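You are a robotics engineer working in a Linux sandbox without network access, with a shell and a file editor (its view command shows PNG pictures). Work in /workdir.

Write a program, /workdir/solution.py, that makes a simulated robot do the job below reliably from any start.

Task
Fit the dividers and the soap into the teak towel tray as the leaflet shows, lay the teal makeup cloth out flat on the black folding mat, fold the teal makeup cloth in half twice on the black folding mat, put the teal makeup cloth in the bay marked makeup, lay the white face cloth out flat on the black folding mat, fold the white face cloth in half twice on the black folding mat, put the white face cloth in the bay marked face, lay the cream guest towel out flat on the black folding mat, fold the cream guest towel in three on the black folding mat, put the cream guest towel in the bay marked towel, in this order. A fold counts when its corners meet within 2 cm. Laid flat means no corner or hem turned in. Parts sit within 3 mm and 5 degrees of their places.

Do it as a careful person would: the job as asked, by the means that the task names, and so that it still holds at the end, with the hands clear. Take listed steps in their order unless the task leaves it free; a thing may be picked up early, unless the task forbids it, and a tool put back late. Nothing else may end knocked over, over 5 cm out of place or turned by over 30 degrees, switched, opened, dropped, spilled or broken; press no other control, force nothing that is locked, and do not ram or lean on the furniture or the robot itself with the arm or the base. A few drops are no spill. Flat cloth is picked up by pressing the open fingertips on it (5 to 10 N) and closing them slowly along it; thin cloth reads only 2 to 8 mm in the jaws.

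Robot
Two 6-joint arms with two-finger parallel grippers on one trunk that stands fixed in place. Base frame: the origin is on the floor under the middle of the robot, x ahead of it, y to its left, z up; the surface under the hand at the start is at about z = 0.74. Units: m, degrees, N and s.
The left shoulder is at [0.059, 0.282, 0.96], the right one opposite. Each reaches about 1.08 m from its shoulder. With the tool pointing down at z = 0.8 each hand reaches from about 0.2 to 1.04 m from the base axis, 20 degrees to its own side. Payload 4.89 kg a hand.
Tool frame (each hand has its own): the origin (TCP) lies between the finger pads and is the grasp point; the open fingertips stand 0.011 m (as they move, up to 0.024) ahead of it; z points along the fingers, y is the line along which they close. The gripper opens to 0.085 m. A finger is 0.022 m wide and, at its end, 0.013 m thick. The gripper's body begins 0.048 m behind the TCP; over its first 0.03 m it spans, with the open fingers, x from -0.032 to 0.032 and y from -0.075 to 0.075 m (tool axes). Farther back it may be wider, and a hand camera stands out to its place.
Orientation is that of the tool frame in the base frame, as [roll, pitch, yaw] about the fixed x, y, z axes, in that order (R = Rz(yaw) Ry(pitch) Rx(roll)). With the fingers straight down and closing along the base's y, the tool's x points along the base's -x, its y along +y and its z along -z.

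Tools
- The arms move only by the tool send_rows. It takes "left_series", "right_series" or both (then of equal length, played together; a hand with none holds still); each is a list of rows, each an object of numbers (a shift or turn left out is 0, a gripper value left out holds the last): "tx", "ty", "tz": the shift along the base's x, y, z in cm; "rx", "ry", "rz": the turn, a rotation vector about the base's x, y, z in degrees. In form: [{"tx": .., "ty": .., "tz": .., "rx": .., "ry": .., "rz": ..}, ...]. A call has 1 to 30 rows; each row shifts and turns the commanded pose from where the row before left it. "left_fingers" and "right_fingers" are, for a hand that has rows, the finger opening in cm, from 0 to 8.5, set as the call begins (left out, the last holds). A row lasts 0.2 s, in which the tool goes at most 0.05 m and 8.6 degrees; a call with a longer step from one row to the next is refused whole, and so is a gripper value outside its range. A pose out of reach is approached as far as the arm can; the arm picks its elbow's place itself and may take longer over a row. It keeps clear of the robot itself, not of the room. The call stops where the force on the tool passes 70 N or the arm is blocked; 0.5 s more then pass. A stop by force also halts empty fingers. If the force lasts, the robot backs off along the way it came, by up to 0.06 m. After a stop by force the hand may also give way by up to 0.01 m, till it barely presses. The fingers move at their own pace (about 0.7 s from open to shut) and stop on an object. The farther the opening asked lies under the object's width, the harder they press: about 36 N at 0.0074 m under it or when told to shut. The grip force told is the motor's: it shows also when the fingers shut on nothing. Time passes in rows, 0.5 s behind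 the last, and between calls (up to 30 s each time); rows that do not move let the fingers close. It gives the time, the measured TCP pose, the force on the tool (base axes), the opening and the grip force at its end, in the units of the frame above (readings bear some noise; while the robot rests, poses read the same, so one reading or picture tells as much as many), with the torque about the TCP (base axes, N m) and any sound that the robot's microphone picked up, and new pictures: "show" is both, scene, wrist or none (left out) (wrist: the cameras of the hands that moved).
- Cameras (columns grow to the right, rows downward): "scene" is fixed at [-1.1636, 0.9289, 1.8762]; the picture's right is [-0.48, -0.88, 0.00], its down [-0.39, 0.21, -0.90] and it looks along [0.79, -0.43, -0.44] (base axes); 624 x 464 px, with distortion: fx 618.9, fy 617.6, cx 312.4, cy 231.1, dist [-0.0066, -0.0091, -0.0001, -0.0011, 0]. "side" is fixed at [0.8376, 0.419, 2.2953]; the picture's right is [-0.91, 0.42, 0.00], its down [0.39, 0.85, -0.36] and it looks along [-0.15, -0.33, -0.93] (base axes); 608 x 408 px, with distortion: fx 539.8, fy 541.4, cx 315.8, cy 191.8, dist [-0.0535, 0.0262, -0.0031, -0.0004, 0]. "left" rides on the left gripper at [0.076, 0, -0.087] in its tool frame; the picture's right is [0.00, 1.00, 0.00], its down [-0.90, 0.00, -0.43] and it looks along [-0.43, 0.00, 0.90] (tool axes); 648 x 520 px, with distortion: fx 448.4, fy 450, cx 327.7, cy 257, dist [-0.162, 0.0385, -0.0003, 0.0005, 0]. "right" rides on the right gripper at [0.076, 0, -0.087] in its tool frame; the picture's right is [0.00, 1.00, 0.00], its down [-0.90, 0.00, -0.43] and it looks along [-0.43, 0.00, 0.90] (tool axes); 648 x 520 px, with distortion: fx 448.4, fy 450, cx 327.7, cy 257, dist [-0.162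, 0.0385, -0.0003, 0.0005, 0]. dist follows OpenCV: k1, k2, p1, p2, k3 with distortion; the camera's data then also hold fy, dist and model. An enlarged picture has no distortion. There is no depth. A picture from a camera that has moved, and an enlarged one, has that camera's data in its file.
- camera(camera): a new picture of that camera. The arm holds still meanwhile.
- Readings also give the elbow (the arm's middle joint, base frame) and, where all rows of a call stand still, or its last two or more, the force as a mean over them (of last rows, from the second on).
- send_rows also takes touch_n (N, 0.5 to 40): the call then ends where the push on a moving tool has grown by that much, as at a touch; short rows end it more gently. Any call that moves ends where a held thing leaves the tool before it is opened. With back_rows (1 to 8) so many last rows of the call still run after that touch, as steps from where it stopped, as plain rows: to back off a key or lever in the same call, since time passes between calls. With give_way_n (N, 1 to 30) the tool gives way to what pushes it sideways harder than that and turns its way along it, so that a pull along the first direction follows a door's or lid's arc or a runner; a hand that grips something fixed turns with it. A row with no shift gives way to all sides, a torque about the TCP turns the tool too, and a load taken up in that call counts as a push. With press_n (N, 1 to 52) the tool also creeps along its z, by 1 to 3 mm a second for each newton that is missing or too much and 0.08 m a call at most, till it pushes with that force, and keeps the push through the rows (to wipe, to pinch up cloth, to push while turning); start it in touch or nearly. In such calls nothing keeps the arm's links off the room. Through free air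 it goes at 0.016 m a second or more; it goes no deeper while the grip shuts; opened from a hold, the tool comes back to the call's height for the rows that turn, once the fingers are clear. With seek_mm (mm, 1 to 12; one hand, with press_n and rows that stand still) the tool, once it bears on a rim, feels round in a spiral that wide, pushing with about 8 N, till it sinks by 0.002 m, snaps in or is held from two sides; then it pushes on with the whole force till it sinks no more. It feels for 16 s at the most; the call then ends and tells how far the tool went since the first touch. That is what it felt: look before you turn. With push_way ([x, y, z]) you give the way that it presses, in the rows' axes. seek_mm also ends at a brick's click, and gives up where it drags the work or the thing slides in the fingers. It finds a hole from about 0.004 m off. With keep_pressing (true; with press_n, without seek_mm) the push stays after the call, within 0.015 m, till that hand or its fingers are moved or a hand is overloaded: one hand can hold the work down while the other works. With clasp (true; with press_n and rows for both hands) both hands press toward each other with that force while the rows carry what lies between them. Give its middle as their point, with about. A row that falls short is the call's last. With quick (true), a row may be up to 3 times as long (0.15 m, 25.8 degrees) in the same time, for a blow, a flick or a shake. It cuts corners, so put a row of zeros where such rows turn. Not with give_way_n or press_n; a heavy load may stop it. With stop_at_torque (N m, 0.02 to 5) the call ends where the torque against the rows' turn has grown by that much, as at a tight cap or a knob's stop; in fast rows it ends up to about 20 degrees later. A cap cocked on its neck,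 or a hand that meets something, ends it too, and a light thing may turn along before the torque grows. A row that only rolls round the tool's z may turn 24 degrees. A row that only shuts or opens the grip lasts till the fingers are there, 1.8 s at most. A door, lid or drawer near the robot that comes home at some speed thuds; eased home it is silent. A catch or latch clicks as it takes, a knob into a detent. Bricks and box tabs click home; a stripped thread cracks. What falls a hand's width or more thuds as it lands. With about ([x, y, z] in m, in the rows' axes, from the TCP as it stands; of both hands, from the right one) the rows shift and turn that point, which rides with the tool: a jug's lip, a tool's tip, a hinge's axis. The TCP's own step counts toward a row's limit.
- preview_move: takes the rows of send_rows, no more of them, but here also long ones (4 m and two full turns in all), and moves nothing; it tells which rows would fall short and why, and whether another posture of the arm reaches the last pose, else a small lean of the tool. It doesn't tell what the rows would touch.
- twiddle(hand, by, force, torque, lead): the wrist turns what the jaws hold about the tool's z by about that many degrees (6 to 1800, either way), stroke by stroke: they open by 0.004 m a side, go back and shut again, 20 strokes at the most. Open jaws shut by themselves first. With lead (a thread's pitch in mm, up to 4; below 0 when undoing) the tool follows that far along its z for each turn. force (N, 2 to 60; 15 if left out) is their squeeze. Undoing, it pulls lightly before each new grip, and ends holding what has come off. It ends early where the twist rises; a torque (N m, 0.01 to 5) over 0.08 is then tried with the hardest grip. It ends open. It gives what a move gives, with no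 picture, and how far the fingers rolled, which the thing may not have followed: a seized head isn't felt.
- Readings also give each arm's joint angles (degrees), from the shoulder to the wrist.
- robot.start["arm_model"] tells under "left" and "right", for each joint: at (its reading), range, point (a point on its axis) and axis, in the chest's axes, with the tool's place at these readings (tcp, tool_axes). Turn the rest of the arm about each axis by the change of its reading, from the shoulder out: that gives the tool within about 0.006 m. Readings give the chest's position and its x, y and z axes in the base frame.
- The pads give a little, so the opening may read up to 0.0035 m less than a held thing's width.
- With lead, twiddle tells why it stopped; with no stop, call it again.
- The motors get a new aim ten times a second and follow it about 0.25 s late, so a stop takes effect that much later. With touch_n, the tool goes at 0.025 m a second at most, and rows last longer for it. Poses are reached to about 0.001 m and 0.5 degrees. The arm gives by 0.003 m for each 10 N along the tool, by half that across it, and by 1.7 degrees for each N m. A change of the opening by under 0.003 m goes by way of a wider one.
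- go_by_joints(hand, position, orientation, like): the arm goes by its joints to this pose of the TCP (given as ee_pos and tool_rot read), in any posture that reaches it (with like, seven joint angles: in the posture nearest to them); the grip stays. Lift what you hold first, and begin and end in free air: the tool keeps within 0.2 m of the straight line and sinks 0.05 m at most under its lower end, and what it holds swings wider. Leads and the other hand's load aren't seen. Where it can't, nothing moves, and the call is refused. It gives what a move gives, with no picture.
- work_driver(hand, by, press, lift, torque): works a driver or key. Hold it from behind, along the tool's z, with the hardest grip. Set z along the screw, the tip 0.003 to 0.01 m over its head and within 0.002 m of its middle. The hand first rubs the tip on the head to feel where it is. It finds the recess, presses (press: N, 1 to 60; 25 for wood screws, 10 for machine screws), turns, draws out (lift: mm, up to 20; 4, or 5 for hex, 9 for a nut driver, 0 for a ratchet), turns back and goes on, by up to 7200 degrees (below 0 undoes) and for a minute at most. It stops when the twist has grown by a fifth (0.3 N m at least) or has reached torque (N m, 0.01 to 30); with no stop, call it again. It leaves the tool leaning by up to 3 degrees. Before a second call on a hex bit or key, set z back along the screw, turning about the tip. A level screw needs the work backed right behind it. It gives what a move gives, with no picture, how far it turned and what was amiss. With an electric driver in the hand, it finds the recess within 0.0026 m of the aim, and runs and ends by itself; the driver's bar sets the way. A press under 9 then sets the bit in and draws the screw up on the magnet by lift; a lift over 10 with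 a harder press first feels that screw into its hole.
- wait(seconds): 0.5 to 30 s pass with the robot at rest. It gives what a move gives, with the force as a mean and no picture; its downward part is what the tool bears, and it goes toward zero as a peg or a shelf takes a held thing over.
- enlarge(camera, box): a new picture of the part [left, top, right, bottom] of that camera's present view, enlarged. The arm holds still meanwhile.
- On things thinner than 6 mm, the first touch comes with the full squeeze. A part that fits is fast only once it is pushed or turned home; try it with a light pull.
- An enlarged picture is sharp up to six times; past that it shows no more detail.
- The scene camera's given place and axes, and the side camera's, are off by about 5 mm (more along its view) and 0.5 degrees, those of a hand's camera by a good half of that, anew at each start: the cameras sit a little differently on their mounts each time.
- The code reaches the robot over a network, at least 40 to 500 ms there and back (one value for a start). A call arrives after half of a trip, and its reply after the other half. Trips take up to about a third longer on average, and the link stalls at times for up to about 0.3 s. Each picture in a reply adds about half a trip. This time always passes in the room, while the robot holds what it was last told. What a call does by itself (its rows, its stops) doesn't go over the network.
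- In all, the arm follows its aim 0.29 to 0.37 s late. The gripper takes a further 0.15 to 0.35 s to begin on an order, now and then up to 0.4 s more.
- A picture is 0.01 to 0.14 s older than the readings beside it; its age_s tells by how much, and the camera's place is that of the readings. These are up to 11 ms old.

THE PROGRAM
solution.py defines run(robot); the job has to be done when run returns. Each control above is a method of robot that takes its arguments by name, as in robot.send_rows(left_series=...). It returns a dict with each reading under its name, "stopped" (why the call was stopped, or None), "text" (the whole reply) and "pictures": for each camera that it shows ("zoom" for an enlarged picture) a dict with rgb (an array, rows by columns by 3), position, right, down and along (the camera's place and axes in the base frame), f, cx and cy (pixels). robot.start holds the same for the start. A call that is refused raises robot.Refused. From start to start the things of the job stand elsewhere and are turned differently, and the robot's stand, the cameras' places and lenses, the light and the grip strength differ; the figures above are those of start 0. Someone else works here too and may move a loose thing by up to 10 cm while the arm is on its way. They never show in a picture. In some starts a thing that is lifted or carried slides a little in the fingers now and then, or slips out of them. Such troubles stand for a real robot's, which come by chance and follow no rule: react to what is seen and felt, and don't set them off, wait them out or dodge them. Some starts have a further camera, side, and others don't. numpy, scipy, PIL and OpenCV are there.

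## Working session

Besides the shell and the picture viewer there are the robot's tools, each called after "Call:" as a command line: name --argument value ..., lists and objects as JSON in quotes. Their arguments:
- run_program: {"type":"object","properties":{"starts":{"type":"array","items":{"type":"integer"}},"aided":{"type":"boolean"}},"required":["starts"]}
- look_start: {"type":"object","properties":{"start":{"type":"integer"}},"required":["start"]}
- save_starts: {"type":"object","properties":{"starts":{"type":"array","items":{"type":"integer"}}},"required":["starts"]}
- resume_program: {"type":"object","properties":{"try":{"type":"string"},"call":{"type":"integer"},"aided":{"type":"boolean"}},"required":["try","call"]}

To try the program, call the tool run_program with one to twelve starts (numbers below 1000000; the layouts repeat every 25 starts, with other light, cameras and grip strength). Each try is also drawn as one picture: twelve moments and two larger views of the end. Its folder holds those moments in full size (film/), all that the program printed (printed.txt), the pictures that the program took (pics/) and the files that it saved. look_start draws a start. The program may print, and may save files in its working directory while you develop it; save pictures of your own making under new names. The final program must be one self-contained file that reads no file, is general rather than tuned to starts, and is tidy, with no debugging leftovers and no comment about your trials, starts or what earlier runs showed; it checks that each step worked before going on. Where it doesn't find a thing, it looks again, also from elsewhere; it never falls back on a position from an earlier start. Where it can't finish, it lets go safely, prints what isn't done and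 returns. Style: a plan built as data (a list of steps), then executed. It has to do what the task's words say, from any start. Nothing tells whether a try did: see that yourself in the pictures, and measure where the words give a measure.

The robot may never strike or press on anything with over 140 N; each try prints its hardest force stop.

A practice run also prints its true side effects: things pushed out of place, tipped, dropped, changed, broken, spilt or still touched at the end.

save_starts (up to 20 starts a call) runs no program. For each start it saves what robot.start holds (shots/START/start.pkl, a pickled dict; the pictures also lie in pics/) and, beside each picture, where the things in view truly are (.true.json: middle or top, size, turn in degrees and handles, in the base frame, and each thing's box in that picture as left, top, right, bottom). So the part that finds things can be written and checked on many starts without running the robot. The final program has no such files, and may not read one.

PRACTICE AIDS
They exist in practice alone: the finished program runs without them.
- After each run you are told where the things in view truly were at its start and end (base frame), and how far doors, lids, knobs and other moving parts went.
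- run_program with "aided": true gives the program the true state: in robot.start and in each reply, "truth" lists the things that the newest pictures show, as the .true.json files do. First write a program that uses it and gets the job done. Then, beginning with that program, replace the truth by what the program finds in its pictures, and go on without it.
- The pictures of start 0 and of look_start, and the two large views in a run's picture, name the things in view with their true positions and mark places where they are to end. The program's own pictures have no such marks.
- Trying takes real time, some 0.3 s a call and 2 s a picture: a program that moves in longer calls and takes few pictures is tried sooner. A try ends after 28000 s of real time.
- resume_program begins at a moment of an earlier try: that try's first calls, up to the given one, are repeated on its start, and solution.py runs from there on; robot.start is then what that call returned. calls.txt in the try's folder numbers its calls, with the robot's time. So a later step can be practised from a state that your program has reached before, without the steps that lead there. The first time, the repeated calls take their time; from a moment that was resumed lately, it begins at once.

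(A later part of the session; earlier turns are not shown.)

```bash
cd /workdir; cat dev/p2_vision.py dev/p3_eyes.py
```

```text
# ---------------------------------------------------------------- seeing

TABLE = 0.74

# Hand-camera pixels that the open fingers and the gripper cover, as parts of the picture's size.
GRIPPER_SHADOW = [[(0, 0.76), (0.10, 0.68), (0.19, 0.58), (0.29, 0.58), (0.30, 0.72), (0.24, 0.96), (0, 1)],
                  [(1, 0.76), (0.91, 0.68), (0.82, 0.58), (0.72, 0.58), (0.70, 0.72), (0.77, 0.96), (1, 1)],
                  [(0, 0.95), (1, 0.95), (1, 1), (0, 1)]]


class View:
    """One picture with its camera. Colours are (brightness, red, blue) logs against the table's."""

    def __init__(self, picture, mount=np.zeros(6)):
        self.rgb = picture["rgb"]
        self.told = (np.array(picture["position"], float),
                     Rotation.from_matrix([picture["right"], picture["down"], picture["along"]]))
        self.place, self.axes = self.camera(mount)
        self.focal = np.array([picture["f"], picture.get("fy", picture["f"])], float)
        self.centre = np.array([picture["cx"], picture["cy"]], float)
        self.dist = np.array(picture.get("dist", np.zeros(5)), float)
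        self.size = np.array(self.rgb.shape[1::-1])
        hidden = np.zeros(self.rgb.shape[:2], np.uint8)
        for outline in GRIPPER_SHADOW:
            cv2.fillPoly(hidden, [(np.array(outline) * self.size).astype(np.int32)], 1)
        self.clear = hidden == 0
        smooth = log_colours(cv2.GaussianBlur(self.rgb.astype(np.float32), (0, 0), 3))[self.clear]
        smooth = smooth[smooth[:, 0] > np.log(35)]
        table = np.median(smooth[smooth[:, 2] >= np.quantile(smooth[:, 2], 0.85)], axis=0)
        table = np.median(smooth[np.abs(smooth - table)[:, 1:].max(1) < 0.045], axis=0)
        self.colour = log_colours(cv2.GaussianBlur(self.rgb.astype(np.float32), (0, 0), 0.7)) - table

    def camera(self, mount):
        """The camera's place and axes, corrected by a shift and a turn on its mount."""
        place, turn = self.told
        return place + turn.inv().apply(mount[:3]), (Rotation.from_rotvec(mount[3:]) * turn).as_matrix()

    def pixels(self, points):
        local = (np.asarray(points, float) - self.place) @ self.axes.T
        x, y = np.moveaxis(local[..., :2] / np.maximum(local[..., 2:], 1e-3), -1, 0)
        k1, k2, p1, p2, k3 = self.dist
        r = np.minimum(x * x + y * y, 2.0)
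        gain = 1 + r * (k1 + r * (k2 + r * k3))
        bent = np.stack([x * gain + 2 * p1 * x * y + p2 * (r + 2 * x * x),
                         y * gain + p1 * (r + 2 * y * y) + 2 * p2 * x * y], -1)
        return bent * self.focal + self.centre

    def sample(self, points):
        """Colours at a grid of points in space, and whether each is in clear view."""
        uv = self.pixels(points).astype(np.float32)
        colour = cv2.remap(self.colour, uv, None, cv2.INTER_LINEAR)
        return colour, cv2.remap(self.clear.astype(np.uint8), uv, None, cv2.INTER_NEAREST) > 0

    def edges(self, points, outward, contrast, reach):
        """Where the contrast falls most steeply near each point: which points have such an edge, and its rays."""
        steps = np.linspace(-reach - 0.002, reach + 0.002, 2 * int((reach + 0.002) / 0.00025) + 1)
        lines = points[:, None] + steps[:, None] * outward[:, None]
        shade = cv2.remap(self.rgb.astype(np.float32) @ np.float32(contrast), self.pixels(lines).astype(np.float32),
                          None, cv2.INTER_CUBIC)
        pixel = np.linalg.norm(points.mean(0) - self.place) / self.focal[0]
        fall = -ndimage.gaussian_filter1d(shade, max(2, 0.9 * pixel / 0.00025), axis=1, order=1)
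        best = 6 + fall[:, 6:-6].argmax(1)
        before, peak, after = (fall[np.arange(len(points)), best + k] for k in (-1, 0, 1))
        offset = steps[best] + 0.00025 * np.clip((after - before) / (4 * peak - 2 * before - 2 * after + 1e-9), -1, 1)
        good = self.sample(lines)[1].all(1) & (peak * pixel / 0.00025 > 3.5) & (peak >= np.maximum(before, after))
        return good, ((points + offset[:, None] * outward - self.place) @ self.axes.T)[good]


def log_colours(rgb):
    r, g, b = np.moveaxis(np.log(rgb + 2), -1, 0)
    return np.stack([g, r - g, b - g], -1)


class Chart:
    """A view redrawn from straight above on a level plane: rows run along x, columns along y."""

    def __init__(self, view, middle, half, z, cell=0.001):
        self.cell = cell
        self.origin = np.asarray(middle, float) - half
        rows, columns = (2 * np.asarray(half) / cell).astype(int)
        self.xy = self.origin + cell * np.moveaxis(np.mgrid[:rows, :columns], 0, -1)
        colour, self.seen = view.sample(np.dstack([self.xy, np.full((rows, columns), z)]))
        self.light, self.red, self.blue = np.moveaxis(colour, -1, 0)

    def box(self, middle, half, yaw=0.0):
        d = self.xy - middle
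        return (np.abs(d @ way(yaw)) < half[0]) & (np.abs(d @ way(yaw + 90)) < half[1])

    def blobs(self, mask, least, trim=0.003, bridge=0.003):
        """The mask's filled patches of at least that area, the largest first."""
        mask = (mask & self.seen).astype(np.uint8)
        for operation, size in ((cv2.MORPH_OPEN, trim), (cv2.MORPH_CLOSE, bridge)):
            n = int(size / self.cell) | 1
            mask = cv2.morphologyEx(mask, operation, cv2.getStructuringElement(cv2.MORPH_ELLIPSE, (n, n)))
        contours = cv2.findContours(mask, cv2.RETR_EXTERNAL, cv2.CHAIN_APPROX_NONE)[0]
        found = [Blob(self, c) for c in contours if cv2.contourArea(c) * self.cell ** 2 > least]
        return sorted(found, key=lambda blob: -blob.area)


class Blob:
    """A patch on a chart; its outline runs anticlockwise as seen from above."""

    def __init__(self, chart, contour):
        self.chart = chart
        self.mask = cv2.drawContours(np.zeros(chart.seen.shape, np.uint8), [contour], -1, 1, -1) > 0
        self.area = self.mask.sum() * chart.cell ** 2
        self.middle = chart.xy[self.mask].mean(0)
        points = chart.origin + chart.cell * contour[:, 0, ::-1]
        if cv2.contourArea(points.astype(np.float32), True) < 0:
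            points = points[::-1]
        points = ndimage.gaussian_filter1d(points, 1.0, axis=0, mode="wrap")
        ring = np.vstack([points, points[:1]])
        walked = np.append(0, np.cumsum(np.linalg.norm(np.diff(ring, axis=0), axis=1)))
        marks = np.arange(0, walked[-1], 0.001)
        self.outline = np.stack([np.interp(marks, walked, ring[:, k]) for k in (0, 1)], -1)
        self.whole = not (self.mask & ~ndimage.binary_erosion(chart.seen, iterations=3)).any()

    def depths(self):
        """How far inside the outline each cell of the chart lies."""
        return ndimage.distance_transform_edt(self.mask) * self.chart.cell

    def deepest_edge(self, places, reach=0.042):
        """How far inside the outline, near those places, the edge of an upper layer shows as a thin dark line."""
        xx, yy, xy = (ndimage.gaussian_filter(self.chart.light, 1.2, order=o) for o in ((2, 0), (0, 2), (1, 1)))
        dark = (xx + yy) / 2 + np.hypot((xx - yy) / 2, xy)
        lines = ndimage.label((dark > 0.014) & self.mask, np.ones((3, 3)))[0]
        sizes = np.bincount(lines.ravel())
        near = np.linalg.norm(self.chart.xy[..., None, :] - places, axis=-1).min(-1) < reach
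        return self.depths()[near & (lines > 0) & (sizes[lines] > 30)].max(initial=0)

    def angles(self, span):
        """The outline's inner angle at each of its points, between the points so many millimetres to either side."""
        ahead, behind = (np.roll(self.outline, shift, 0) - self.outline for shift in (-span, span))
        return (heading(behind.T) - heading(ahead.T)) % 360

    def exit(self, start, direction):
        """The last point of the outline on a line through the start."""
        near = self.outline[np.abs((self.outline - start) @ across(direction)) < 0.004]
        return start + direction * ((near - start) @ direction).max(initial=0)

    def rectangle(self):
        """Corners of the tightest rectangle round the patch, anticlockwise."""
        corners = cv2.boxPoints(cv2.minAreaRect((1000 * self.outline).astype(np.float32))) / 1000
        return corners.astype(float)[np.argsort([heading(c - corners.mean(0)) for c in corners])]


def is_wood(c):
    return (c.red > 0.17) & (c.red - c.blue > 0.47)


def is_tray(c):
    """The tray's wood, also where it gleams, and its labels."""
    return (c.red > 0.26) | (c.blue < -0.42) | ((c.red > 0.2) & (c.light < 0))


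def is_teal(c):
    return (c.red < -0.06) & (c.red + c.blue < -0.2)


def is_pale(c):
    return (c.red > 0.07) & (c.red < 0.36) & (c.blue < -0.08) & (c.light - 1.5 * c.blue > 0.25)


def yellowish(c, margin):
    core = ndimage.binary_opening(is_pale(c) & (cv2.GaussianBlur(c.blue, (0, 0), 2) < -0.205), iterations=7)
    return ndimage.binary_dilation(core, iterations=margin)


def is_white(c):
    return is_pale(c) & ~yellowish(c, 6)


def is_cream(c):
    return is_pale(c) & (c.blue > -0.6) & yellowish(c, 25)


def stretch_of(outline, first, last):
    return np.roll(outline, -first, 0)[:(last - first) % len(outline) + 1]


class Line:
    """The straight line through a stretch of outline, but for that part of it at either end."""

    def __init__(self, points, skip=0.1):
        cut = int(skip * len(points))
        middle = points[cut:len(points) - cut].mean(0)
        along = np.linalg.svd(points[cut:len(points) - cut] - middle, full_matrices=False)[2][0]
        self.along = along * np.sign(along @ (points[-1] - points[0]))
        self.start, self.end = (middle + self.along * ((p - middle) @ self.along) for p in (points[0], points[-1]))
        self.length = np.linalg.norm(self.end - self.start)
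        self.bend = np.ptp((points - middle) @ across(self.along))

    def meet(self, other):
        normal = across(other.along)
        return self.end + self.along * ((other.start - self.end) @ normal) / (self.along @ normal or 1e-9)


class Corner:
    """Where two straight sides of an outline meet, and how far short of that point the outline stays."""

    def __init__(self, outline, before, after):
        self.before, self.after = before, after
        self.angle = 180 - wrap(heading(after.along) - heading(before.along))
        self.point = before.meet(after)
        if np.linalg.norm(outline - self.point, axis=1).min() > 0.026 or not 55 < self.angle < 135:
            self.point = (before.end + after.start) / 2
        gaps = np.linalg.norm(outline - self.point, axis=1)
        self.index, self.blunt = gaps.argmin(), gaps.min()
        self.squareness = (np.exp(-((self.angle - 90) / 19) ** 2) * min(1, min(before.length, after.length) / 0.055)
                           * np.interp(self.blunt, (0.005, 0.025), (1, 0.6)))


def corners_of(blob):
    """The outward corners between the straight sides of a patch's outline, in order."""
    outline = blob.outline
    rough = cv2.approxPolyDP((1000 * outline).astype(np.float32), 2, True)[:, 0] / 1000
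    marks = sorted(set(spatial.distance.cdist(rough, outline).argmin(1)))
    while len(marks) > 3:
        joined = [Line(stretch_of(outline, a, b)) for a, b in zip(np.roll(marks, 1), np.roll(marks, -1))]
        bends = [line.bend / (0.004 + 0.025 * line.length) for line in joined]
        if min(bends) > 1:
            break
        del marks[np.argmin(bends)]
    sides = [Line(stretch_of(outline, a, b)) for a, b in zip(marks, np.roll(marks, -1))]
    sides = [side for side in sides if side.length > 0.036]
    corners = [Corner(outline, a, b) for a, b in zip(sides, sides[1:] + sides[:1]) if np.linalg.norm(a.end - b.start) < 0.055]
    return [corner for corner in corners if corner.angle < 155]


def tips_of(blob, span=20):
    """The points at which a patch's outline juts out: each with the way inward and its angle."""
    p, angle = blob.outline, blob.angles(span)
    inward = np.roll(p, -span, 0) + np.roll(p, span, 0) - 2 * p
    sharpest = ndimage.minimum_filter1d(angle, 2 * span - 5, mode="wrap")
    return [(p[i], unit(inward[i]), angle[i]) for i in np.flatnonzero((angle == sharpest) & (angle < 160))]


class Box:
    """An upright box: its middle and turn on the table, its half sizes and the heights of its foot and top."""

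    def __init__(self, middle, yaw, half, foot, top):
        self.middle, self.yaw, self.half, self.foot, self.top = np.array(middle, float), yaw, np.array(half), foot, top
        self.support = 0.0

    def at(self, along, aside=0.0):
        return self.middle + along * way(self.yaw) + aside * way(self.yaw + 90)

    def distance(self, xy):
        local = np.array([way(self.yaw), way(self.yaw + 90)]) @ (xy - self.middle)
        return np.linalg.norm(np.maximum(np.abs(local) - self.half, 0))

    def silhouette(self, eye):
        """Points on the outline that the box shows to a camera, and the side that each belongs to."""
        points, sides = [], []
        for side in range(4):
            out, reach, span = way(self.yaw + 90 * side), self.half[side % 2], self.half[1 - side % 2]
            z = self.foot if (eye[:2] - self.middle) @ out > reach else self.top
            for t in np.linspace(-1, 1, max(8, int(span / 0.003))) * (0.95 * span - 0.0015):
                points.append([*(self.middle + reach * out + t * across(out)), z])
                sides.append(side)
        return np.array(points), np.array(sides)

    def fit(self, views, contrast, reaches=(0.01, 0.004, 0.002), mounts=None):
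        """Moves the box onto the edges that the views show.

        With mounts, one for each view, these are corrected too. Sets support: the part of the outline found."""
        free = [] if mounts is None else list({id(m): m for m in mounts}.values())
        for reach in reaches:
            found, total = [], 0
            for view in views:
                points, sides = self.silhouette(view.place)
                outward = np.c_[way(self.yaw + 90 * sides).T, np.zeros(len(sides))]
                good, rays = view.edges(points, outward, contrast, reach)
                found.append((rays, points[good, 2], sides[good]))
                total += view.sample(points[None])[1].sum()

            def misses(values):
                for k, mount in enumerate(free):
                    mount[:] = values[3 + 6 * k:9 + 6 * k] / 1000
                gaps = [(values[:3] - guess[:3]) / 100, values[3:] / 10]
                for k, (view, (rays, z, sides)) in enumerate(zip(views, found)):
                    if free:
                        view.place, view.axes = view.camera(mounts[k])
                    sight = rays @ view.axes
                    xy = view.place[:2] + sight[:, :2] * ((z - view.place[2]) / sight[:, 2])[:, None]
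                    out = way(values[2] + 90 * sides).T
                    gaps.append(((1000 * xy - values[:2]) * out).sum(1) - 1000 * self.half[sides % 2])
                return np.concatenate(gaps)

            guess = np.concatenate([1000 * self.middle, [self.yaw], *(1000 * m for m in free)])
            values = optimize.least_squares(misses, guess, loss="cauchy", f_scale=200 * reach, max_nfev=40).x
            self.gaps = misses(values)[len(values):]
            self.middle, self.yaw = values[:2] / 1000, values[2]
        self.support = (np.abs(self.gaps) < 1.2).sum() / max(total, 1)
        sides = np.concatenate([sides for _, _, sides in found])
        for side in (0, 1):
            ahead, behind = (self.gaps[sides == side + k] for k in (0, 2))
            if min(len(ahead), len(behind)) > 2:
                self.middle += way(self.yaw + 90 * side) * (np.median(ahead) - np.median(behind)) / 2000
        return self


def best_place(chart, pattern, yaws, allowed=True):
    """Where a pattern suits the chart best: its score, middle and turn.

    The pattern lists masks, each with the half sizes of the rectangle it should fill and of a hole in that."""
    size = int(max(np.linalg.norm(outer) for _, outer, _ in pattern) / chart.cell) + 1
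    xy = chart.cell * np.moveaxis(np.mgrid[-size:size + 1, -size:size + 1], 0, -1)
    best = (-1.0, None, None)
    for yaw in yaws:
        local = np.abs(xy @ np.array([way(yaw), way(yaw + 90)]).T)
        score = 0
        for mask, outer, hole in pattern:
            part = np.float32((local < outer).all(-1) & ~(local < hole).all(-1))
            score += cv2.filter2D(np.where(chart.seen, mask, np.float32(0.5)), -1, part / part.sum(),
                                  borderType=cv2.BORDER_CONSTANT)
        score = ndimage.uniform_filter(score, 3) * allowed / len(pattern)
        index = np.unravel_index(score.argmax(), score.shape)
        if score[index] > best[0]:
            best = (float(score[index]), chart.xy[index], float(yaw))
    return best


def ringed(mask, half, gap=0.0):
    """The pattern of a rectangle of that mask with none of it round about."""
    return [(mask, half, 0), (~mask, np.add(half, gap + 0.01), np.add(half, gap))]


def is_mat(c):
    return (c.light < 0.05) & (np.abs(c.red - 0.12) < 0.07) & (np.abs(c.blue + 0.1) < 0.07)


MAT = 0.743
MAT_HALF = np.array([0.145, 0.19])
DARK_ON_BLUE = (0, -0.4, -0.6)
WOOD_ON_BLUE = (0.6, 0, -0.6)


def lookout(hand, target, distance, yaw=0.0, z=TABLE, slant=0.0):
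    """The pose in reach from which the clear part of the hand's picture shows the target most steeply."""
    sight = np.array([-0.25, 0, 0.968])
    out = unit(np.asarray(target) - shoulder(hand)[:2])
    for tilt in range(0, 60, 2):
        q = pose((0, 0), 0, yaw, tilt * out + (slant - 14.5) * way(yaw))
        turn = rotation_of(q)
        q[:3] = np.append(target, z) - turn.apply(distance * sight + LENS - (0, 0, TIP))
        if arm_stretch(hand, q) < ARM_LENGTH - 0.01:
            break
    return q


class Eyes:
    """The two hand cameras, and the mat by which they are calibrated."""

    def __init__(self, arms):
        self.arms = arms
        self.mounts = {h: np.zeros(6) for h in HANDS}
        self.mat = np.array([0.6, 0.0])

    def parked(self, hand, *busy):
        """A pose beside the mat and beside the places where the other hand will be busy."""
        aside = max(SIDE[hand] * xy[1] for xy in (self.mat, *busy)) + 0.42
        return pose((max(self.mat[0] - 0.2, 0.4), SIDE[hand] * min(aside, 0.75)), 1.02, -60 * SIDE[hand])

    def park(self):
        self.arms.travel({h: self.parked(h) for h in HANDS})

    def take(self, hand):
        return View(self.arms.call("camera", camera=hand)["pictures"][hand], self.mounts[hand])

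    def view(self, hand, target, *how):
        self.arms.travel({hand: lookout(hand, target, *how), OTHER[hand]: self.parked(OTHER[hand], target)},
                         fingers={hand: WIDE})
        return self.take(hand)

    def find_mat(self):
        targets = [(0.55, 0.0), (0.6, -0.25), (0.6, 0.3)]
        for _ in range(7):
            target = targets.pop(0)
            targets.append(target)
            chart = Chart(self.view("left" if target[1] > -0.02 else "right", target, 0.62), target, (0.36, 0.52), MAT, 0.003)
            score, middle, yaw = best_place(chart, ringed(is_mat(chart), MAT_HALF), range(-12, 13, 3))
            note("mat", score, middle, yaw)
            if score > 0.7 and chart.seen[chart.box(middle, MAT_HALF + 0.02, yaw)].all():
                return Box(middle, yaw, MAT_HALF, TABLE, MAT)
            if score > 0.55 and np.linalg.norm(middle - target) > 0.02:
                targets.insert(0, middle - (0.02, 0))
        raise Trouble("the mat is not in sight")

    def calibrate(self):
        """Finds the mat, and from several views of its edges how each camera sits on its hand."""
        mat = self.find_mat()
        self.mat = mat.middle
        shots = [(h, self.mat + (-0.03, aside * SIDE[h]), distance, yaw * SIDE[h]) for h in HANDS
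                 for aside, distance, yaw in ((-0.09, 0.48, 35), (0.13, 0.40, -15), (0.14, 0.46, -100))]
        views = [self.view(*shot) for shot in shots]
        mat.fit(views, DARK_ON_BLUE, (0.016, 0.006, 0.003, 0.002), [self.mounts[shot[0]] for shot in shots])
        note("calibrated", mat.middle, mat.yaw, mat.support, np.median(np.abs(mat.gaps)), [1000 * m for m in self.mounts.values()])
        if mat.support < 0.5:
            raise Trouble("the mat's edges don't agree between the views")
        self.mat = mat.middle
```

```bash
cd /workdir; cat dev/p4_parts.py
```

```text
# ---------------------------------------------------------------- the tray and its parts

TRAY_HALF = np.array([0.187, 0.163])
TRAY_FLOOR, TRAY_RIM = 0.746, 0.792
GREEN_ON_WHITE = (-1, 0, 0)
WHITE_ON_WOOD = (0, 0.4, 0.6)
POCKET_HALF = np.array([0.029, 0.056])

# The walls of the fitted tray, each as its middle and half sizes in the tray's axes.
WALLS = [((0.183, 0), (0.004, 0.163)), ((-0.183, 0), (0.004, 0.163)), ((0, 0.159), (0.187, 0.004)),
         ((0, -0.159), (0.187, 0.004)), ((0, -0.006), (0.18, 0.003)), ((0, 0.076), (0.003, 0.08)),
         ((-0.119, -0.082), (0.003, 0.075))]


class Part:
    """A part's size, and its place and turn in the tray as the leaflet shows them."""

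    def __init__(self, name, size, seat, turn):
        self.name, self.seat, self.turn = name, seat, turn
        self.length, self.width, self.height = size


class Divider(Part):
    depth, play, push, first_look = 0.021, 0.012, 12, (0.26, 0.03)

    def __init__(self, name, length, seat, turn, ribbed):
        super().__init__(name, (length, 0.006, 0.046), seat, turn)
        self.ribbed = ribbed
        self.holds = [(along, twist, 0.006) for along in ((-0.023, 0.023, -0.06, 0.06) if ribbed else (0, -0.02, 0.02))
                      for twist in (0, 180)]

    def spot(self, view, around, tray):
        chart = Chart(view, around, (0.2, 0.32), TABLE + 0.026, 0.002)
        outside = ~chart.box(tray.middle, TRAY_HALF + 0.01, tray.yaw)
        score, middle, yaw = best_place(chart, ringed(is_wood(chart), (self.length / 2, 0.003), 0.012),
                                        np.arange(0, 180, 0.7 / self.length), outside)
        return score, Box(middle, yaw, (self.length / 2, self.width / 2), TABLE + 0.003, TABLE + 0.003 + self.height)

    def close_look(self, box):
        return box.middle, 0.2 + 0.4 * self.length, wrap(box.yaw + 90, 180)

    def measure(self, box, view):
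        stands = [Box(box.middle, box.yaw, box.half, z, z + self.height) for z in (TABLE, TABLE + 0.0045)]
        box = min((b.fit([view], WOOD_ON_BLUE, (0.014, 0.006, 0.004, 0.004)) for b in stands),
                  key=lambda b: np.minimum(np.abs(b.gaps), 2).mean())
        if self.ribbed:
            woodness = []
            for side in (1, -1):
                z = box.foot if side * (view.place[:2] - box.middle) @ way(box.yaw + 90) > 0.003 else box.top - 0.004
                ribs = [[[*box.at(along, side * 0.0065), z] for along in (-0.006, -0.005, 0.005, 0.006)]]
                woodness.append((view.sample(np.array(ribs))[0] @ (0, 1, -1)).mean())
            note("ribs", woodness)
            box.yaw += 180 * (woodness[1] > woodness[0])
        return box


class Soap(Part):
    depth, play, push, first_look, ribbed = 0.023, 0.013, 6, (0.2, 0.3), False
    holds = [(0, 90, 0.072), (0, -90, 0.072), (0, 0, 0.046), (0, 180, 0.046)]

    def spot(self, view, around, tray, half=(0.24, 0.32), z=TABLE):
        chart = Chart(view, around, half, z + self.height, 0.0015)
        green = ndimage.binary_closing((chart.red < 0) & (chart.blue < -0.14), iterations=2)
        white = (np.abs(chart.red - 0.17) < 0.19) & (chart.blue < -0.08) & (chart.light - 1.5 * chart.blue > 0.25)
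        score, middle, yaw = best_place(chart, [(green, (0.036, 0.008), 0), (white, (0.034, 0.02), (1, 0.012))], range(0, 180, 5))
        return score, Box(middle, yaw, (0.036, 0.0098), z + self.height, z + self.height)

    def close_look(self, box):
        return box.middle, 0.26, 0

    def measure(self, box, view):
        score, box = self.spot(view, box.middle, None, (0.09, 0.09), box.top - self.height)
        box.fit([view], GREEN_ON_WHITE, (0.003, 0.002))
        box.support *= score > 0.75
        return box


LONG = Divider("long divider", 0.357, (0, -0.006), 0, True)
SHORT = Divider("short divider", 0.157, (0, 0.076), 90, False)
SOAP = Soap("soap", (0.072, 0.046, 0.03), (-0.150, -0.096), 90)


class Grip:
    """How a hand holds a part: turned how far against it, how far off its middle and leaning how far along the pads."""

    def __init__(self, part, hand, along, twist, width, lean):
        self.part, self.hand, self.along, self.twist, self.width, self.lean = part, hand, along, twist, width, lean
        self.depth = part.depth

    def pose(self, middle, top, yaw, tilt=0.0, askew=0.0):
        """The hand's pose for a place of the part's top; tilt lifts its front end, askew leans across the pads."""
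        tool = wrap(yaw + self.twist)
        z = top - self.depth + self.along * np.radians(tilt)
        xy = middle + (self.along + self.depth * np.radians(tilt)) * way(tool)
        return pose(xy, z, tool, (self.lean + tilt) * way(tool) + askew * way(tool + 90))

    def correct(self, meant, reached):
        miss = reached - meant
        self.along += miss[:2] @ way(meant[3])
        self.lean += miss[4:] @ way(meant[3])
        self.depth -= miss[2]

    def reaches(self, *place, **lean):
        q = self.pose(*place, **lean)
        return in_reach(self.hand, q, 0.811) and in_reach(self.hand, shifted(q, z=0.025), 0.813)


class TrayWork:
    """Fits the dividers and the soap into the tray."""

    def __init__(self, arms, eyes):
        self.arms, self.eyes = arms, eyes
        self.tray = None
        self.places, self.may_be_in, self.blocked = {}, set(), Counter()

    def find_tray(self):
        target = self.eyes.mat + (0.04, -0.38) if self.tray is None else self.tray.middle
        for distance in (0.54, 0.6, 0.54, 0.6):
            view = self.eyes.view("right", target - (0.015, 0), distance, 0, TRAY_RIM)
            chart = Chart(view, target, (0.34, 0.36), TRAY_RIM, 0.003)
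            wood = is_wood(chart)
            rim = [(wood, TRAY_HALF, TRAY_HALF - 0.009), (~wood, TRAY_HALF + 0.012, TRAY_HALF + 0.002)]
            score, middle, yaw = best_place(chart, rim, range(-21, 22, 2))
            tray = Box(middle, yaw, TRAY_HALF, TABLE, TRAY_RIM).fit([view], WOOD_ON_BLUE)
            note("tray", score, tray.middle, tray.yaw, tray.support)
            if score > 0.68 and tray.support > 0.55 and np.linalg.norm(tray.middle - target) < 0.03:
                self.tray = tray
                return
            target = middle
        raise Trouble("the tray is not in sight")

    def wall_gap(self, xy):
        return min(Box(self.tray.at(*middle), self.tray.yaw, half, 0, 0).distance(xy) for middle, half in WALLS)

    def find(self, part):
        """Searches the table for the part, then measures it from close by."""
        areas = [self.tray.at(0.26, 0.03), self.eyes.mat + (0.2, -0.08), self.eyes.mat, self.tray.middle,
                 self.tray.at(0.2, -0.25), self.eyes.mat + (0.15, 0.3)]
        likeliest = self.places.get(part, self.tray.at(*part.first_look))
        for around in sorted(areas, key=lambda a: np.linalg.norm(a - likeliest)):
            hand = "right" if around[1] < 0.1 else "left"
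            score, box = part.spot(self.eyes.view(hand, around, 0.52), around, self.tray)
            note("spot", part.name, score, box.middle, box.yaw)
            if score > 0.8:
                box = part.measure(box, self.eyes.view(hand, *part.close_look(box), box.top))
                note("found", part.name, box.middle, box.yaw, box.top, box.support)
                if box.support > 0.4:
                    self.places[part] = box.middle
                    return box
        raise Trouble(f"the {part.name} is not in sight")

    def goal(self, part, grip):
        """The part's middle, top and turn when it is home; a part without ribs may go in either way round."""
        turns = [self.tray.yaw + part.turn + half for half in ((0,) if part.ribbed else (0, 180))]
        yaw = min(turns, key=lambda turn: abs(wrap(turn + grip.twist + 10 * SIDE[grip.hand])))
        return self.tray.at(*part.seat), TRAY_FLOOR + part.height, yaw

    def free_holds(self, part, box):
        """The holds for which the open fingers come down clear of the tray's walls."""
        def free(along, twist, width):
            fingers = Box(box.middle + along * way(box.yaw + twist), box.yaw + twist, (0, 0), 0, 0)
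            return min(self.wall_gap(fingers.at(edge, side * ((width + part.play) / 2 + depth)))
                       for edge in (-0.011, 0, 0.011) for side in (1, -1) for depth in (0, 0.007, 0.014)) > 0.004

        return [hold for hold in part.holds if free(*hold)]

    def choose_grip(self, part, box):
        """The plainest grip in reach, how far askew it must begin, and whether it also serves in the tray."""
        options = [(2.5 * abs(askew) + 0.4 * abs(lean) + 80 * abs(hold[0]) + 40 * (hold[2] < part.holds[0][2])
                    + 70 * self.blocked[hold[2]] + abs(wrap(box.yaw + hold[1] - 15)) / 30 + 3 * (hand == "left"),
                    Grip(part, hand, *hold, lean), askew)
                   for hand in HANDS for hold in self.free_holds(part, box) for lean in range(-20, 21, 4)
                   for askew in range(-12, 13, 2)]
        best = None
        for cost, grip, askew in sorted(options, key=lambda option: option[0]):
            if best and cost > best[0] + 12:
                break
            if grip.reaches(box.middle, box.top, box.yaw, askew=askew):
                middle, top, yaw = self.goal(part, grip)
                if grip.width == part.holds[0][2] and grip.reaches(middle, top + 0.05, yaw):
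                    return grip, askew, True
                best = best or (cost, grip, askew)
        if not best:
            raise Trouble(f"the {part.name} is out of reach")
        return best[1], best[2], False

    def pick_up(self, part, box, grip, askew):
        arms, hand = self.arms, grip.hand
        q = grip.pose(box.middle, box.top, box.yaw, askew=askew)
        parked = self.eyes.parked(OTHER[hand], box.middle, self.tray.at(*part.seat))
        arms.travel({hand: leaned(hand, shifted(q, z=0.09)), OTHER[hand]: parked}, fingers={hand: WIDE})
        now = part.measure(box, self.eyes.take(hand))
        note("hover", now.middle, now.yaw, now.support)
        shift = now.middle - box.middle
        if now.support < 0.3 or abs(shift @ way(box.yaw + 90)) > 0.006 or abs(shift @ way(box.yaw)) > 0.004 + 0.04 * part.length:
            raise Trouble(f"the {part.name} has moved")
        self.grasp(part, grip, shifted(q, shift) if part is SOAP else q)

    def grasp(self, part, grip, q):
        arms, hand = self.arms, grip.hand
        axis = rotation_of(q).apply([0, 0, 1])
        arms.go({hand: shifted(q, -0.03 * axis[:2], -0.03 * axis[2])}, fingers={hand: min(WIDE, grip.width + part.play)}, rest=2)
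        if arms.go({hand: q}, speed=0.03, touch_n=5):
            self.blocked[grip.width] += 1
            raise Trouble(f"the fingers met something beside the {part.name}")
        arms.stay([hand], fingers={hand: 0})
        self.check_hold(part, grip)
        note("grasped", 1000 * (arms.measured(hand) - q)[:3], (arms.measured(hand) - q)[3:])
        grip.correct(q, arms.measured(hand))
        arms.go({hand: shifted(arms.measured(hand), z=0.025)}, speed=0.04)

    def check_hold(self, part, grip):
        if not -0.0045 < self.arms.width(grip.hand) - grip.width < 0.003:
            raise Trouble(f"the {part.name} is not between the fingers")

    def carry(self, part, grip, middle, yaw):
        """Takes the held part to just above a place, high enough to pass over the tray and the rack."""
        hand = grip.hand
        end = grip.pose(middle, TRAY_RIM + 0.018 + part.height, yaw)
        start = self.arms.aim[hand].copy()
        start[2] = end[2]
        self.arms.go({hand: [leaned(hand, start, length=0.811), leaned(hand, (start + end) / 2, length=0.811), end]}, speed=0.16)
        self.check_hold(part, grip)

    def let_go(self, grip):
        arms, hand = self.arms, grip.hand
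        arms.stay([hand], fingers={hand: min(WIDE, grip.width + grip.part.play * 0.7)})
        arms.go({hand: shifted(arms.aim[hand], z=0.035)}, speed=0.08)

    def set_down(self, part, grip):
        """Stands the held part on the mat, from where it can be taken afresh."""
        yaw = min((90, -90), key=lambda turn: abs(wrap(turn + grip.twist + 10 * SIDE[grip.hand])))
        self.carry(part, grip, self.eyes.mat, yaw)
        q = grip.pose(self.eyes.mat, MAT + part.height, yaw)
        self.arms.go({grip.hand: shifted(q, z=0.02)})
        self.arms.go({grip.hand: shifted(q, z=-0.012)}, speed=0.03, touch_n=6)
        self.let_go(grip)
        self.places[part] = self.eyes.mat
        self.may_be_in.discard(part)
        self.blocked.clear()

    def insert(self, part, grip):
        """Lowers the held part home. A divider goes in by one end first, which is then set against its wall."""
        arms, hand = self.arms, grip.hand
        middle, top, yaw = self.goal(part, grip)
        home = grip.pose(middle, top, yaw)
        if isinstance(part, Divider):
            end = np.sign(way(home[3]) @ way(self.tray.yaw + 135))
            tilt = -end * np.degrees(0.018 / part.length)
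            nudge = 0.0025 * end * way(home[3])
            entered = grip.pose(middle - part.height * np.radians(tilt) * way(home[3]), TRAY_RIM + part.height, yaw, tilt)
            arms.settle(hand, shifted(entered, -nudge, 0.014))
            if arms.go({hand: shifted(entered, -nudge)}, speed=0.025, touch_n=6):
                raise Trouble(f"the {part.name}'s end missed its slot")
            note("entered", 1000 * (arms.measured(hand) - arms.aim[hand])[:3], (arms.measured(hand) - arms.aim[hand])[3:])
            path = [shifted(entered, nudge), shifted(entered, nudge * 1.01), shifted(home, nudge, 0.032),
                    shifted(home, 0.7 * nudge, -0.01)]
        else:
            arms.go({hand: shifted(home, z=0.028)}, speed=0.1)
            arms.settle(hand, shifted(home, z=0.026))
            path = shifted(home, z=-0.008)
        arms.go({hand: path}, speed=0.025, touch_n=part.push)
        short = arms.measured(hand)[2] - home[2]
        note("inserted", part.name, 1000 * (arms.aim[hand] - home)[:3], (arms.aim[hand] - home)[3:])
        if short > 0.01:
            raise Trouble(f"the {part.name} did not go down")

    def press_on(self, part, along):
        """Presses on the divider's seat with shut fingers; returns how far above its seated top they are stopped."""
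        arms, hand = self.arms, "right"
        xy = self.tray.at(*part.seat) + along * way(self.tray.yaw + part.turn)
        q = leaned(hand, pose(xy, TRAY_FLOOR + part.height, self.tray.yaw))
        q[2] += edge_drop(q)
        arms.travel({hand: leaned(hand, shifted(q, z=0.05)), "left": self.eyes.parked("left", xy)}, fingers={hand: 0})
        arms.go({hand: shifted(q, z=-0.008)}, speed=0.025, touch_n=10)
        proud = arms.measured(hand)[2] - q[2]
        note("pressed", part.name, along, proud, q[4:])
        arms.go({hand: leaned(hand, shifted(q, z=0.05))})
        return proud

    def seat_divider(self, part):
        """Presses the divider down near both ends and tells whether it is seated. One that is stuck is taken out."""
        for _ in range(2):
            proud = np.array([self.press_on(part, end * 0.3 * part.length) for end in (1, -1)])
            if np.abs(proud).max() < 0.003 or proud.min() < -0.005:
                return proud.min() > -0.003
        yaw, top = self.tray.yaw + part.turn, TRAY_FLOOR + part.height + proud.mean()
        box = Box(self.tray.at(*part.seat), yaw, (part.length / 2, part.width / 2), top - part.height, top)
        grip = Grip(part, "right", *part.holds[0], 0)
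        self.grasp(part, grip, leaned("right", grip.pose(box.middle, top, yaw), way(yaw)))
        self.set_down(part, grip)
        return False

    def slide_soap(self, box, shift, turn=0.0):
        """Shifts and turns the soap under two fingertips."""
        arms, hand = self.arms, "right"
        q = leaned(hand, pose(box.middle, box.top - drawn_back(0.035), wrap(box.yaw + 90, 180)))
        arms.travel({hand: shifted(q, z=0.04)}, fingers={hand: 0.035})
        arms.go({hand: shifted(q, z=0.004 + edge_drop(q))}, speed=0.08)
        arms.stay([hand], 4, press_n=5)
        arms.go({hand: arms.aim[hand] + pose(shift, 0, turn)}, speed=0.012, rest=1, press_n=5)
        arms.go({hand: shifted(arms.aim[hand], z=0.04)}, speed=0.1)

    def soap_in_pocket(self):
        """The soap as one picture shows it with the tray's corner, or None if it is not in its pocket."""
        view = self.eyes.view("right", self.tray.at(*SOAP.seat) + (0.01, 0), 0.27, 0, TRAY_RIM)
        self.tray.fit([view], WOOD_ON_BLUE)
        seat, top = self.tray.at(*SOAP.seat), TRAY_FLOOR + SOAP.height
        band = SOAP.measure(Box(seat, 0, (0, 0), top, top), view)
        if band.support > 0.4 and Box(seat, self.tray.yaw, POCKET_HALF - (0.017, 0.03), 0, 0).distance(band.middle) == 0:
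            body = Box(band.middle, band.yaw, (SOAP.length / 2, SOAP.width / 2), top - 0.003, top - 0.003)
            body.fit([view], WHITE_ON_WOOD, (0.004, 0.003))
            return Box(body.middle if body.support > 0.6 else band.middle, band.yaw, body.half, TRAY_FLOOR, top)

    def seat_soap(self):
        """Slides the soap to the middle of its pocket and tells whether it lies there."""
        for allowed in (0.0013, 0.0013, 0.0016, 0.002, 0.0025):
            box = self.soap_in_pocket()
            if box is None:
                return False
            miss, turn = box.middle - self.tray.at(*SOAP.seat), wrap(box.yaw - self.tray.yaw - SOAP.turn, 180)
            note("pocket", 1000 * miss, turn)
            if np.linalg.norm(miss) < allowed and abs(turn) < 3:
                return True
            self.slide_soap(box, -miss, -turn)
        raise Trouble("the soap won't lie in the middle of its pocket")

    def seat(self, part):
        return self.seat_soap() if part is SOAP else self.seat_divider(part)

    def take(self, part):
        """Ends holding the part in a grip that serves in the tray, if need be by way of the mat."""
        for _ in range(5):
            box = self.find(part)
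            if part is SOAP and not self.free_holds(part, box):
                self.slide_soap(box, max((0.025 * way(a) for a in range(0, 360, 15)), key=lambda s: self.wall_gap(box.middle + s)))
                continue
            grip, askew, direct = self.choose_grip(part, box)
            note("grip", grip.hand, grip.along, grip.twist, grip.lean, askew, direct)
            self.pick_up(part, box, grip, askew)
            if direct:
                return grip
            self.set_down(part, grip)
        raise Trouble(f"no grip on the {part.name} will serve in the tray")

    def fit(self, part):
        self.find_tray()
        if part in self.may_be_in and self.seat(part):
            return
        grip = self.take(part)
        self.may_be_in.add(part)
        try:
            middle, _, yaw = self.goal(part, grip)
            self.carry(part, grip, middle, yaw)
            self.insert(part, grip)
        except Trouble:
            self.check_hold(part, grip)
            self.set_down(part, grip)
            raise
        self.let_go(grip)
        if not self.seat(part):
            raise Trouble(f"the {part.name} is not in its place")
```

```bash
cd /workdir; ls runs | tail -14; cat dev/dbg.py; f=$(ls -d runs/023*/ | head -1); echo $f; ls $f | head; 
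```

```text
022_start7
022_start9
023_start0
023_start1
023_start11
023_start14
023_start15
023_start19
023_start2
023_start3
023_start4
023_start6
023_start7
023_start9
"""dev-only logging and pictures"""
import time, pickle, os, sys, numpy as np, cv2, json
from PIL import Image
def build(parts=None):
    import glob
    src=''.join(open(f).read() for f in sorted(glob.glob('/workdir/dev/p[0-9]*_*.py')))
    return src
def load(f):
    if f.endswith('.pkl'): return pickle.load(open(f,'rb'))
    p=json.load(open(f[:-4]+'.json')); p={k:(np.array(v) if isinstance(v,list) else v) for k,v in p.items()}
    p['rgb']=np.array(Image.open(f).convert('RGB')); return p
def chart_rgb(c):
    g=c.light+4.7; im=np.exp(np.stack([g+c.red-0.16,g,g+c.blue+0.16],-1)); im[~c.seen]=0
    return np.ascontiguousarray(np.clip(im,0,255).astype(np.uint8))
def px(c,xy): return tuple(int(v) for v in np.round((np.asarray(xy)[:2]-c.origin)/c.cell)[::-1])
class Spy:
    def __init__(s,robot):
        s._r=robot; s.start=robot.start; s.Refused=robot.Refused; s.n=0; s.f=open('log.txt','w'); s.truth={}; s.k=0; s.t=0
        s._t(robot.start); s.t0=time.time()
    def _t(s,r):
        for t in r.get('truth') or []: s.truth[t['name']]=t
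    def say(s,*a):
        with np.printoptions(precision=3,suppress=True,linewidth=200): print('#',*a,file=s.f,flush=True)
    def save(s,im,tag):
        s.k+=1; Image.fromarray(im).save(f'd{s.k:03d}_c{s.n}_{tag}.jpg',quality=88)
    def __getattr__(s,name):
        def f(**k):
            t=time.time(); r=getattr(s._r,name)(**k); s.n+=1; s._t(r)
            if 'time_s' in r and 'left_ee_pos' in r:
                s.t=r['time_s']
                hs=[h for h in('left','right') if h+'_series' in k or k.get('hand')==h]
                note=' '.join(l for l in r['text'].split('\n') if not l.startswith(('time_s','left','right','chest','head')))
                if 'as much as was asked' in note: note='TOUCH'
                o={a:b for a,b in k.items() if 'series' not in a}
                print(s.n,f"t={r['time_s']} ({time.time()-t:.0f})",len(k.get('left_series',k.get('right_series',[]))),o or '',*[f"{h[0].upper()} {r[h+'_ee_pos']} {[round(v) for v in r[h+'_tool_rot']]} F{r[h+'_force']} w{r[h+'_grip_width']} g{r[h+'_grasp_force']}".replace(', ',',') for h in hs],note[:300],file=s.f,flush=True)
            else: print(s.n,name,k if name!='preview_move' else r['text'],file=s.f,flush=True)
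            return r
        return f
TAG=['v']; LIMIT=[1e9]
def hook(core,spy):
    core.note=spy.say
    def draw(c,b,cloth=None,marks=(),tag=None):
        spy.save(render(core,c,b,cloth,marks),tag or TAG[0])
    core.draw=draw
def render(core,c,b,cloth=None,marks=()):
    im=chart_rgb(c)
    if b is not None:
        cv2.polylines(im,[np.array([px(c,p) for p in b.outline])],True,(255,0,0),1)
        if cloth is not None:
            for k in core.corners_of(b):
                cv2.putText(im,f'{k.angle:.0f}',px(c,k.point),0,0.5,(255,255,0),1); cv2.circle(im,px(c,k.point),2,(255,255,0),-1)
            for h in core.hems_of(b,cloth)[:1]: cv2.line(im,px(c,h.start),px(c,h.end),(0,255,0) if h.full else (0,128,255),2)
    for m in marks: cv2.circle(im,px(c,m),4,(255,0,255),-1)
    return im

def guarded(spy,f):
    import traceback
    try: f()
    except Exception as e:
        spy.say('EXC',traceback.format_exc()); print('EXC',repr(e)[:200])
def keep(name,views):
    pickle.dump([(v.rgb,v.told,v.place,v.axes,v.focal,v.centre,v.dist) for v in views],open(name+'.pkl','wb'))
def views(core,f):
    out=[]
    for rgb,told,place,axes,focal,centre,dist in pickle.load(open(f,'rb')):
        v=core.View(dict(rgb=rgb,position=place,right=axes[0],down=axes[1],along=axes[2],f=focal[0],fy=focal[1],cx=centre[0],cy=centre[1],dist=dist)); out.append(v)
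    return out
def layout():
    return int(os.getcwd().split('start')[-1].split('_')[0])
def count():
    n=int(open('/tmp/counter').read()); open('/tmp/counter','w').write(str(n+1)); return n
def snaps(core,spy,a,e):
    def scene(tag,p,half=0.14):
        c=spy.start['pictures']['scene']; d=np.asarray(p)-c['position']; z=d@c['along']
        u,v=c['cx']+c['f']*(d@c['right'])/z,c['cy']+c['f']*(d@c['down'])/z; r=max(c['f']*half/z,20); H,W=c['rgb'].shape[:2]
        box=[int(max(0,u-r)),int(max(0,v-r*0.8)),int(min(W,u+r)),int(min(H,v+r*0.8))]
        try: spy.save(spy.enlarge(camera='scene',box=box)['pictures']['zoom']['rgb'],'Z'+tag)
        except Exception as x: spy.say('nozoom',repr(x)[:80])
    def snap(tag,*args):
        if tag is None: TAG[0]=args[0]; return
        if tag=='time':
            if spy.t>LIMIT[0]: raise TimeoutError('time')
            return
        if os.environ.get('FAKE'): return
        if tag=='truth':
            spy.say('TRUTH',[{k:v for k,v in t.items() if k!='box'} for n,t in spy.truth.items() if n in args or 'bay' in n]); return
        if tag=='short':
            try: spy.say('PREVIEW',spy._r.preview_move(**{k:v for k,v in args[0].items() if 'series' in k})['text'][:500].replace('\n',' '))
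            except Exception as x: spy.say('nopreview',repr(x)[:80])
            return
        if tag=='hang' and TAG[0]!='fold1': return
        if tag=='inspect':
            mid,d=args; h='left' if mid[1]>0 else 'right'
            try: spy.save(e.view(h,mid,0.27,float(np.clip(core.heading(-d),-135,135)),core.MAT,52).rgb,'inspect')
            except core.Trouble as x: spy.say('noinspect',x)
        elif tag=='bay':
            bay,cloth=args; v=e.view('right',bay,0.36,0,core.TRAY_FLOOR); c=core.Chart(v,bay,(0.24,0.36),core.TRAY_FLOOR+0.004)
            b=c.blobs(cloth.colour(c)&c.box(bay,cloth.bay_half+0.01),0.003); spy.save(render(core,c,b[0] if b else None),'bay'); scene('bay',np.append(bay,0.75),0.11 if cloth is not core.CREAM else 0.16)
        else:
            hs=[h for h in core.HANDS if a.aim[h][2]<0.99] or ['right']
            if tag=='open' and TAG[0]!='fold1': return
            scene(tag,np.mean([a.aim[h][:3] for h in hs],0)-(0,0,0.03 if 'hang' in tag else 0),0.17 if tag=='hang3' else 0.13)
            h=hs[0] if len(hs)==1 else 'right' if e.mat[1]<0.03 else 'left'
            if tag in('open','hang3'): spy.save(spy.camera(camera=h)['pictures'][h]['rgb'],'W'+tag)
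    core.snap=snap
def picmap(d):
    import glob
    fs=[f for f in sorted(glob.glob(d+'/pics/*.png'),key=lambda f:int(os.path.basename(f).split('_')[0])) if f.endswith(('_left.png','_right.png')) and not os.path.basename(f).startswith('000')]
    ns=[int(l.split()[0]) for l in open(d+'/log.txt') if len(l.split())>1 and l.split()[1]=='camera']
    return dict(zip(ns,fs))
runs/023_start0/
calls.txt
d001_c73_heap.jpg
d002_c75_heap.jpg
d003_c85_drag.jpg
d004_c95_part.jpg
d005_c106_whole.jpg
d006_c117_whole.jpg
d007_c134_whole.jpg
d008_c146_whole.jpg
d009_c157_whole.jpg
```

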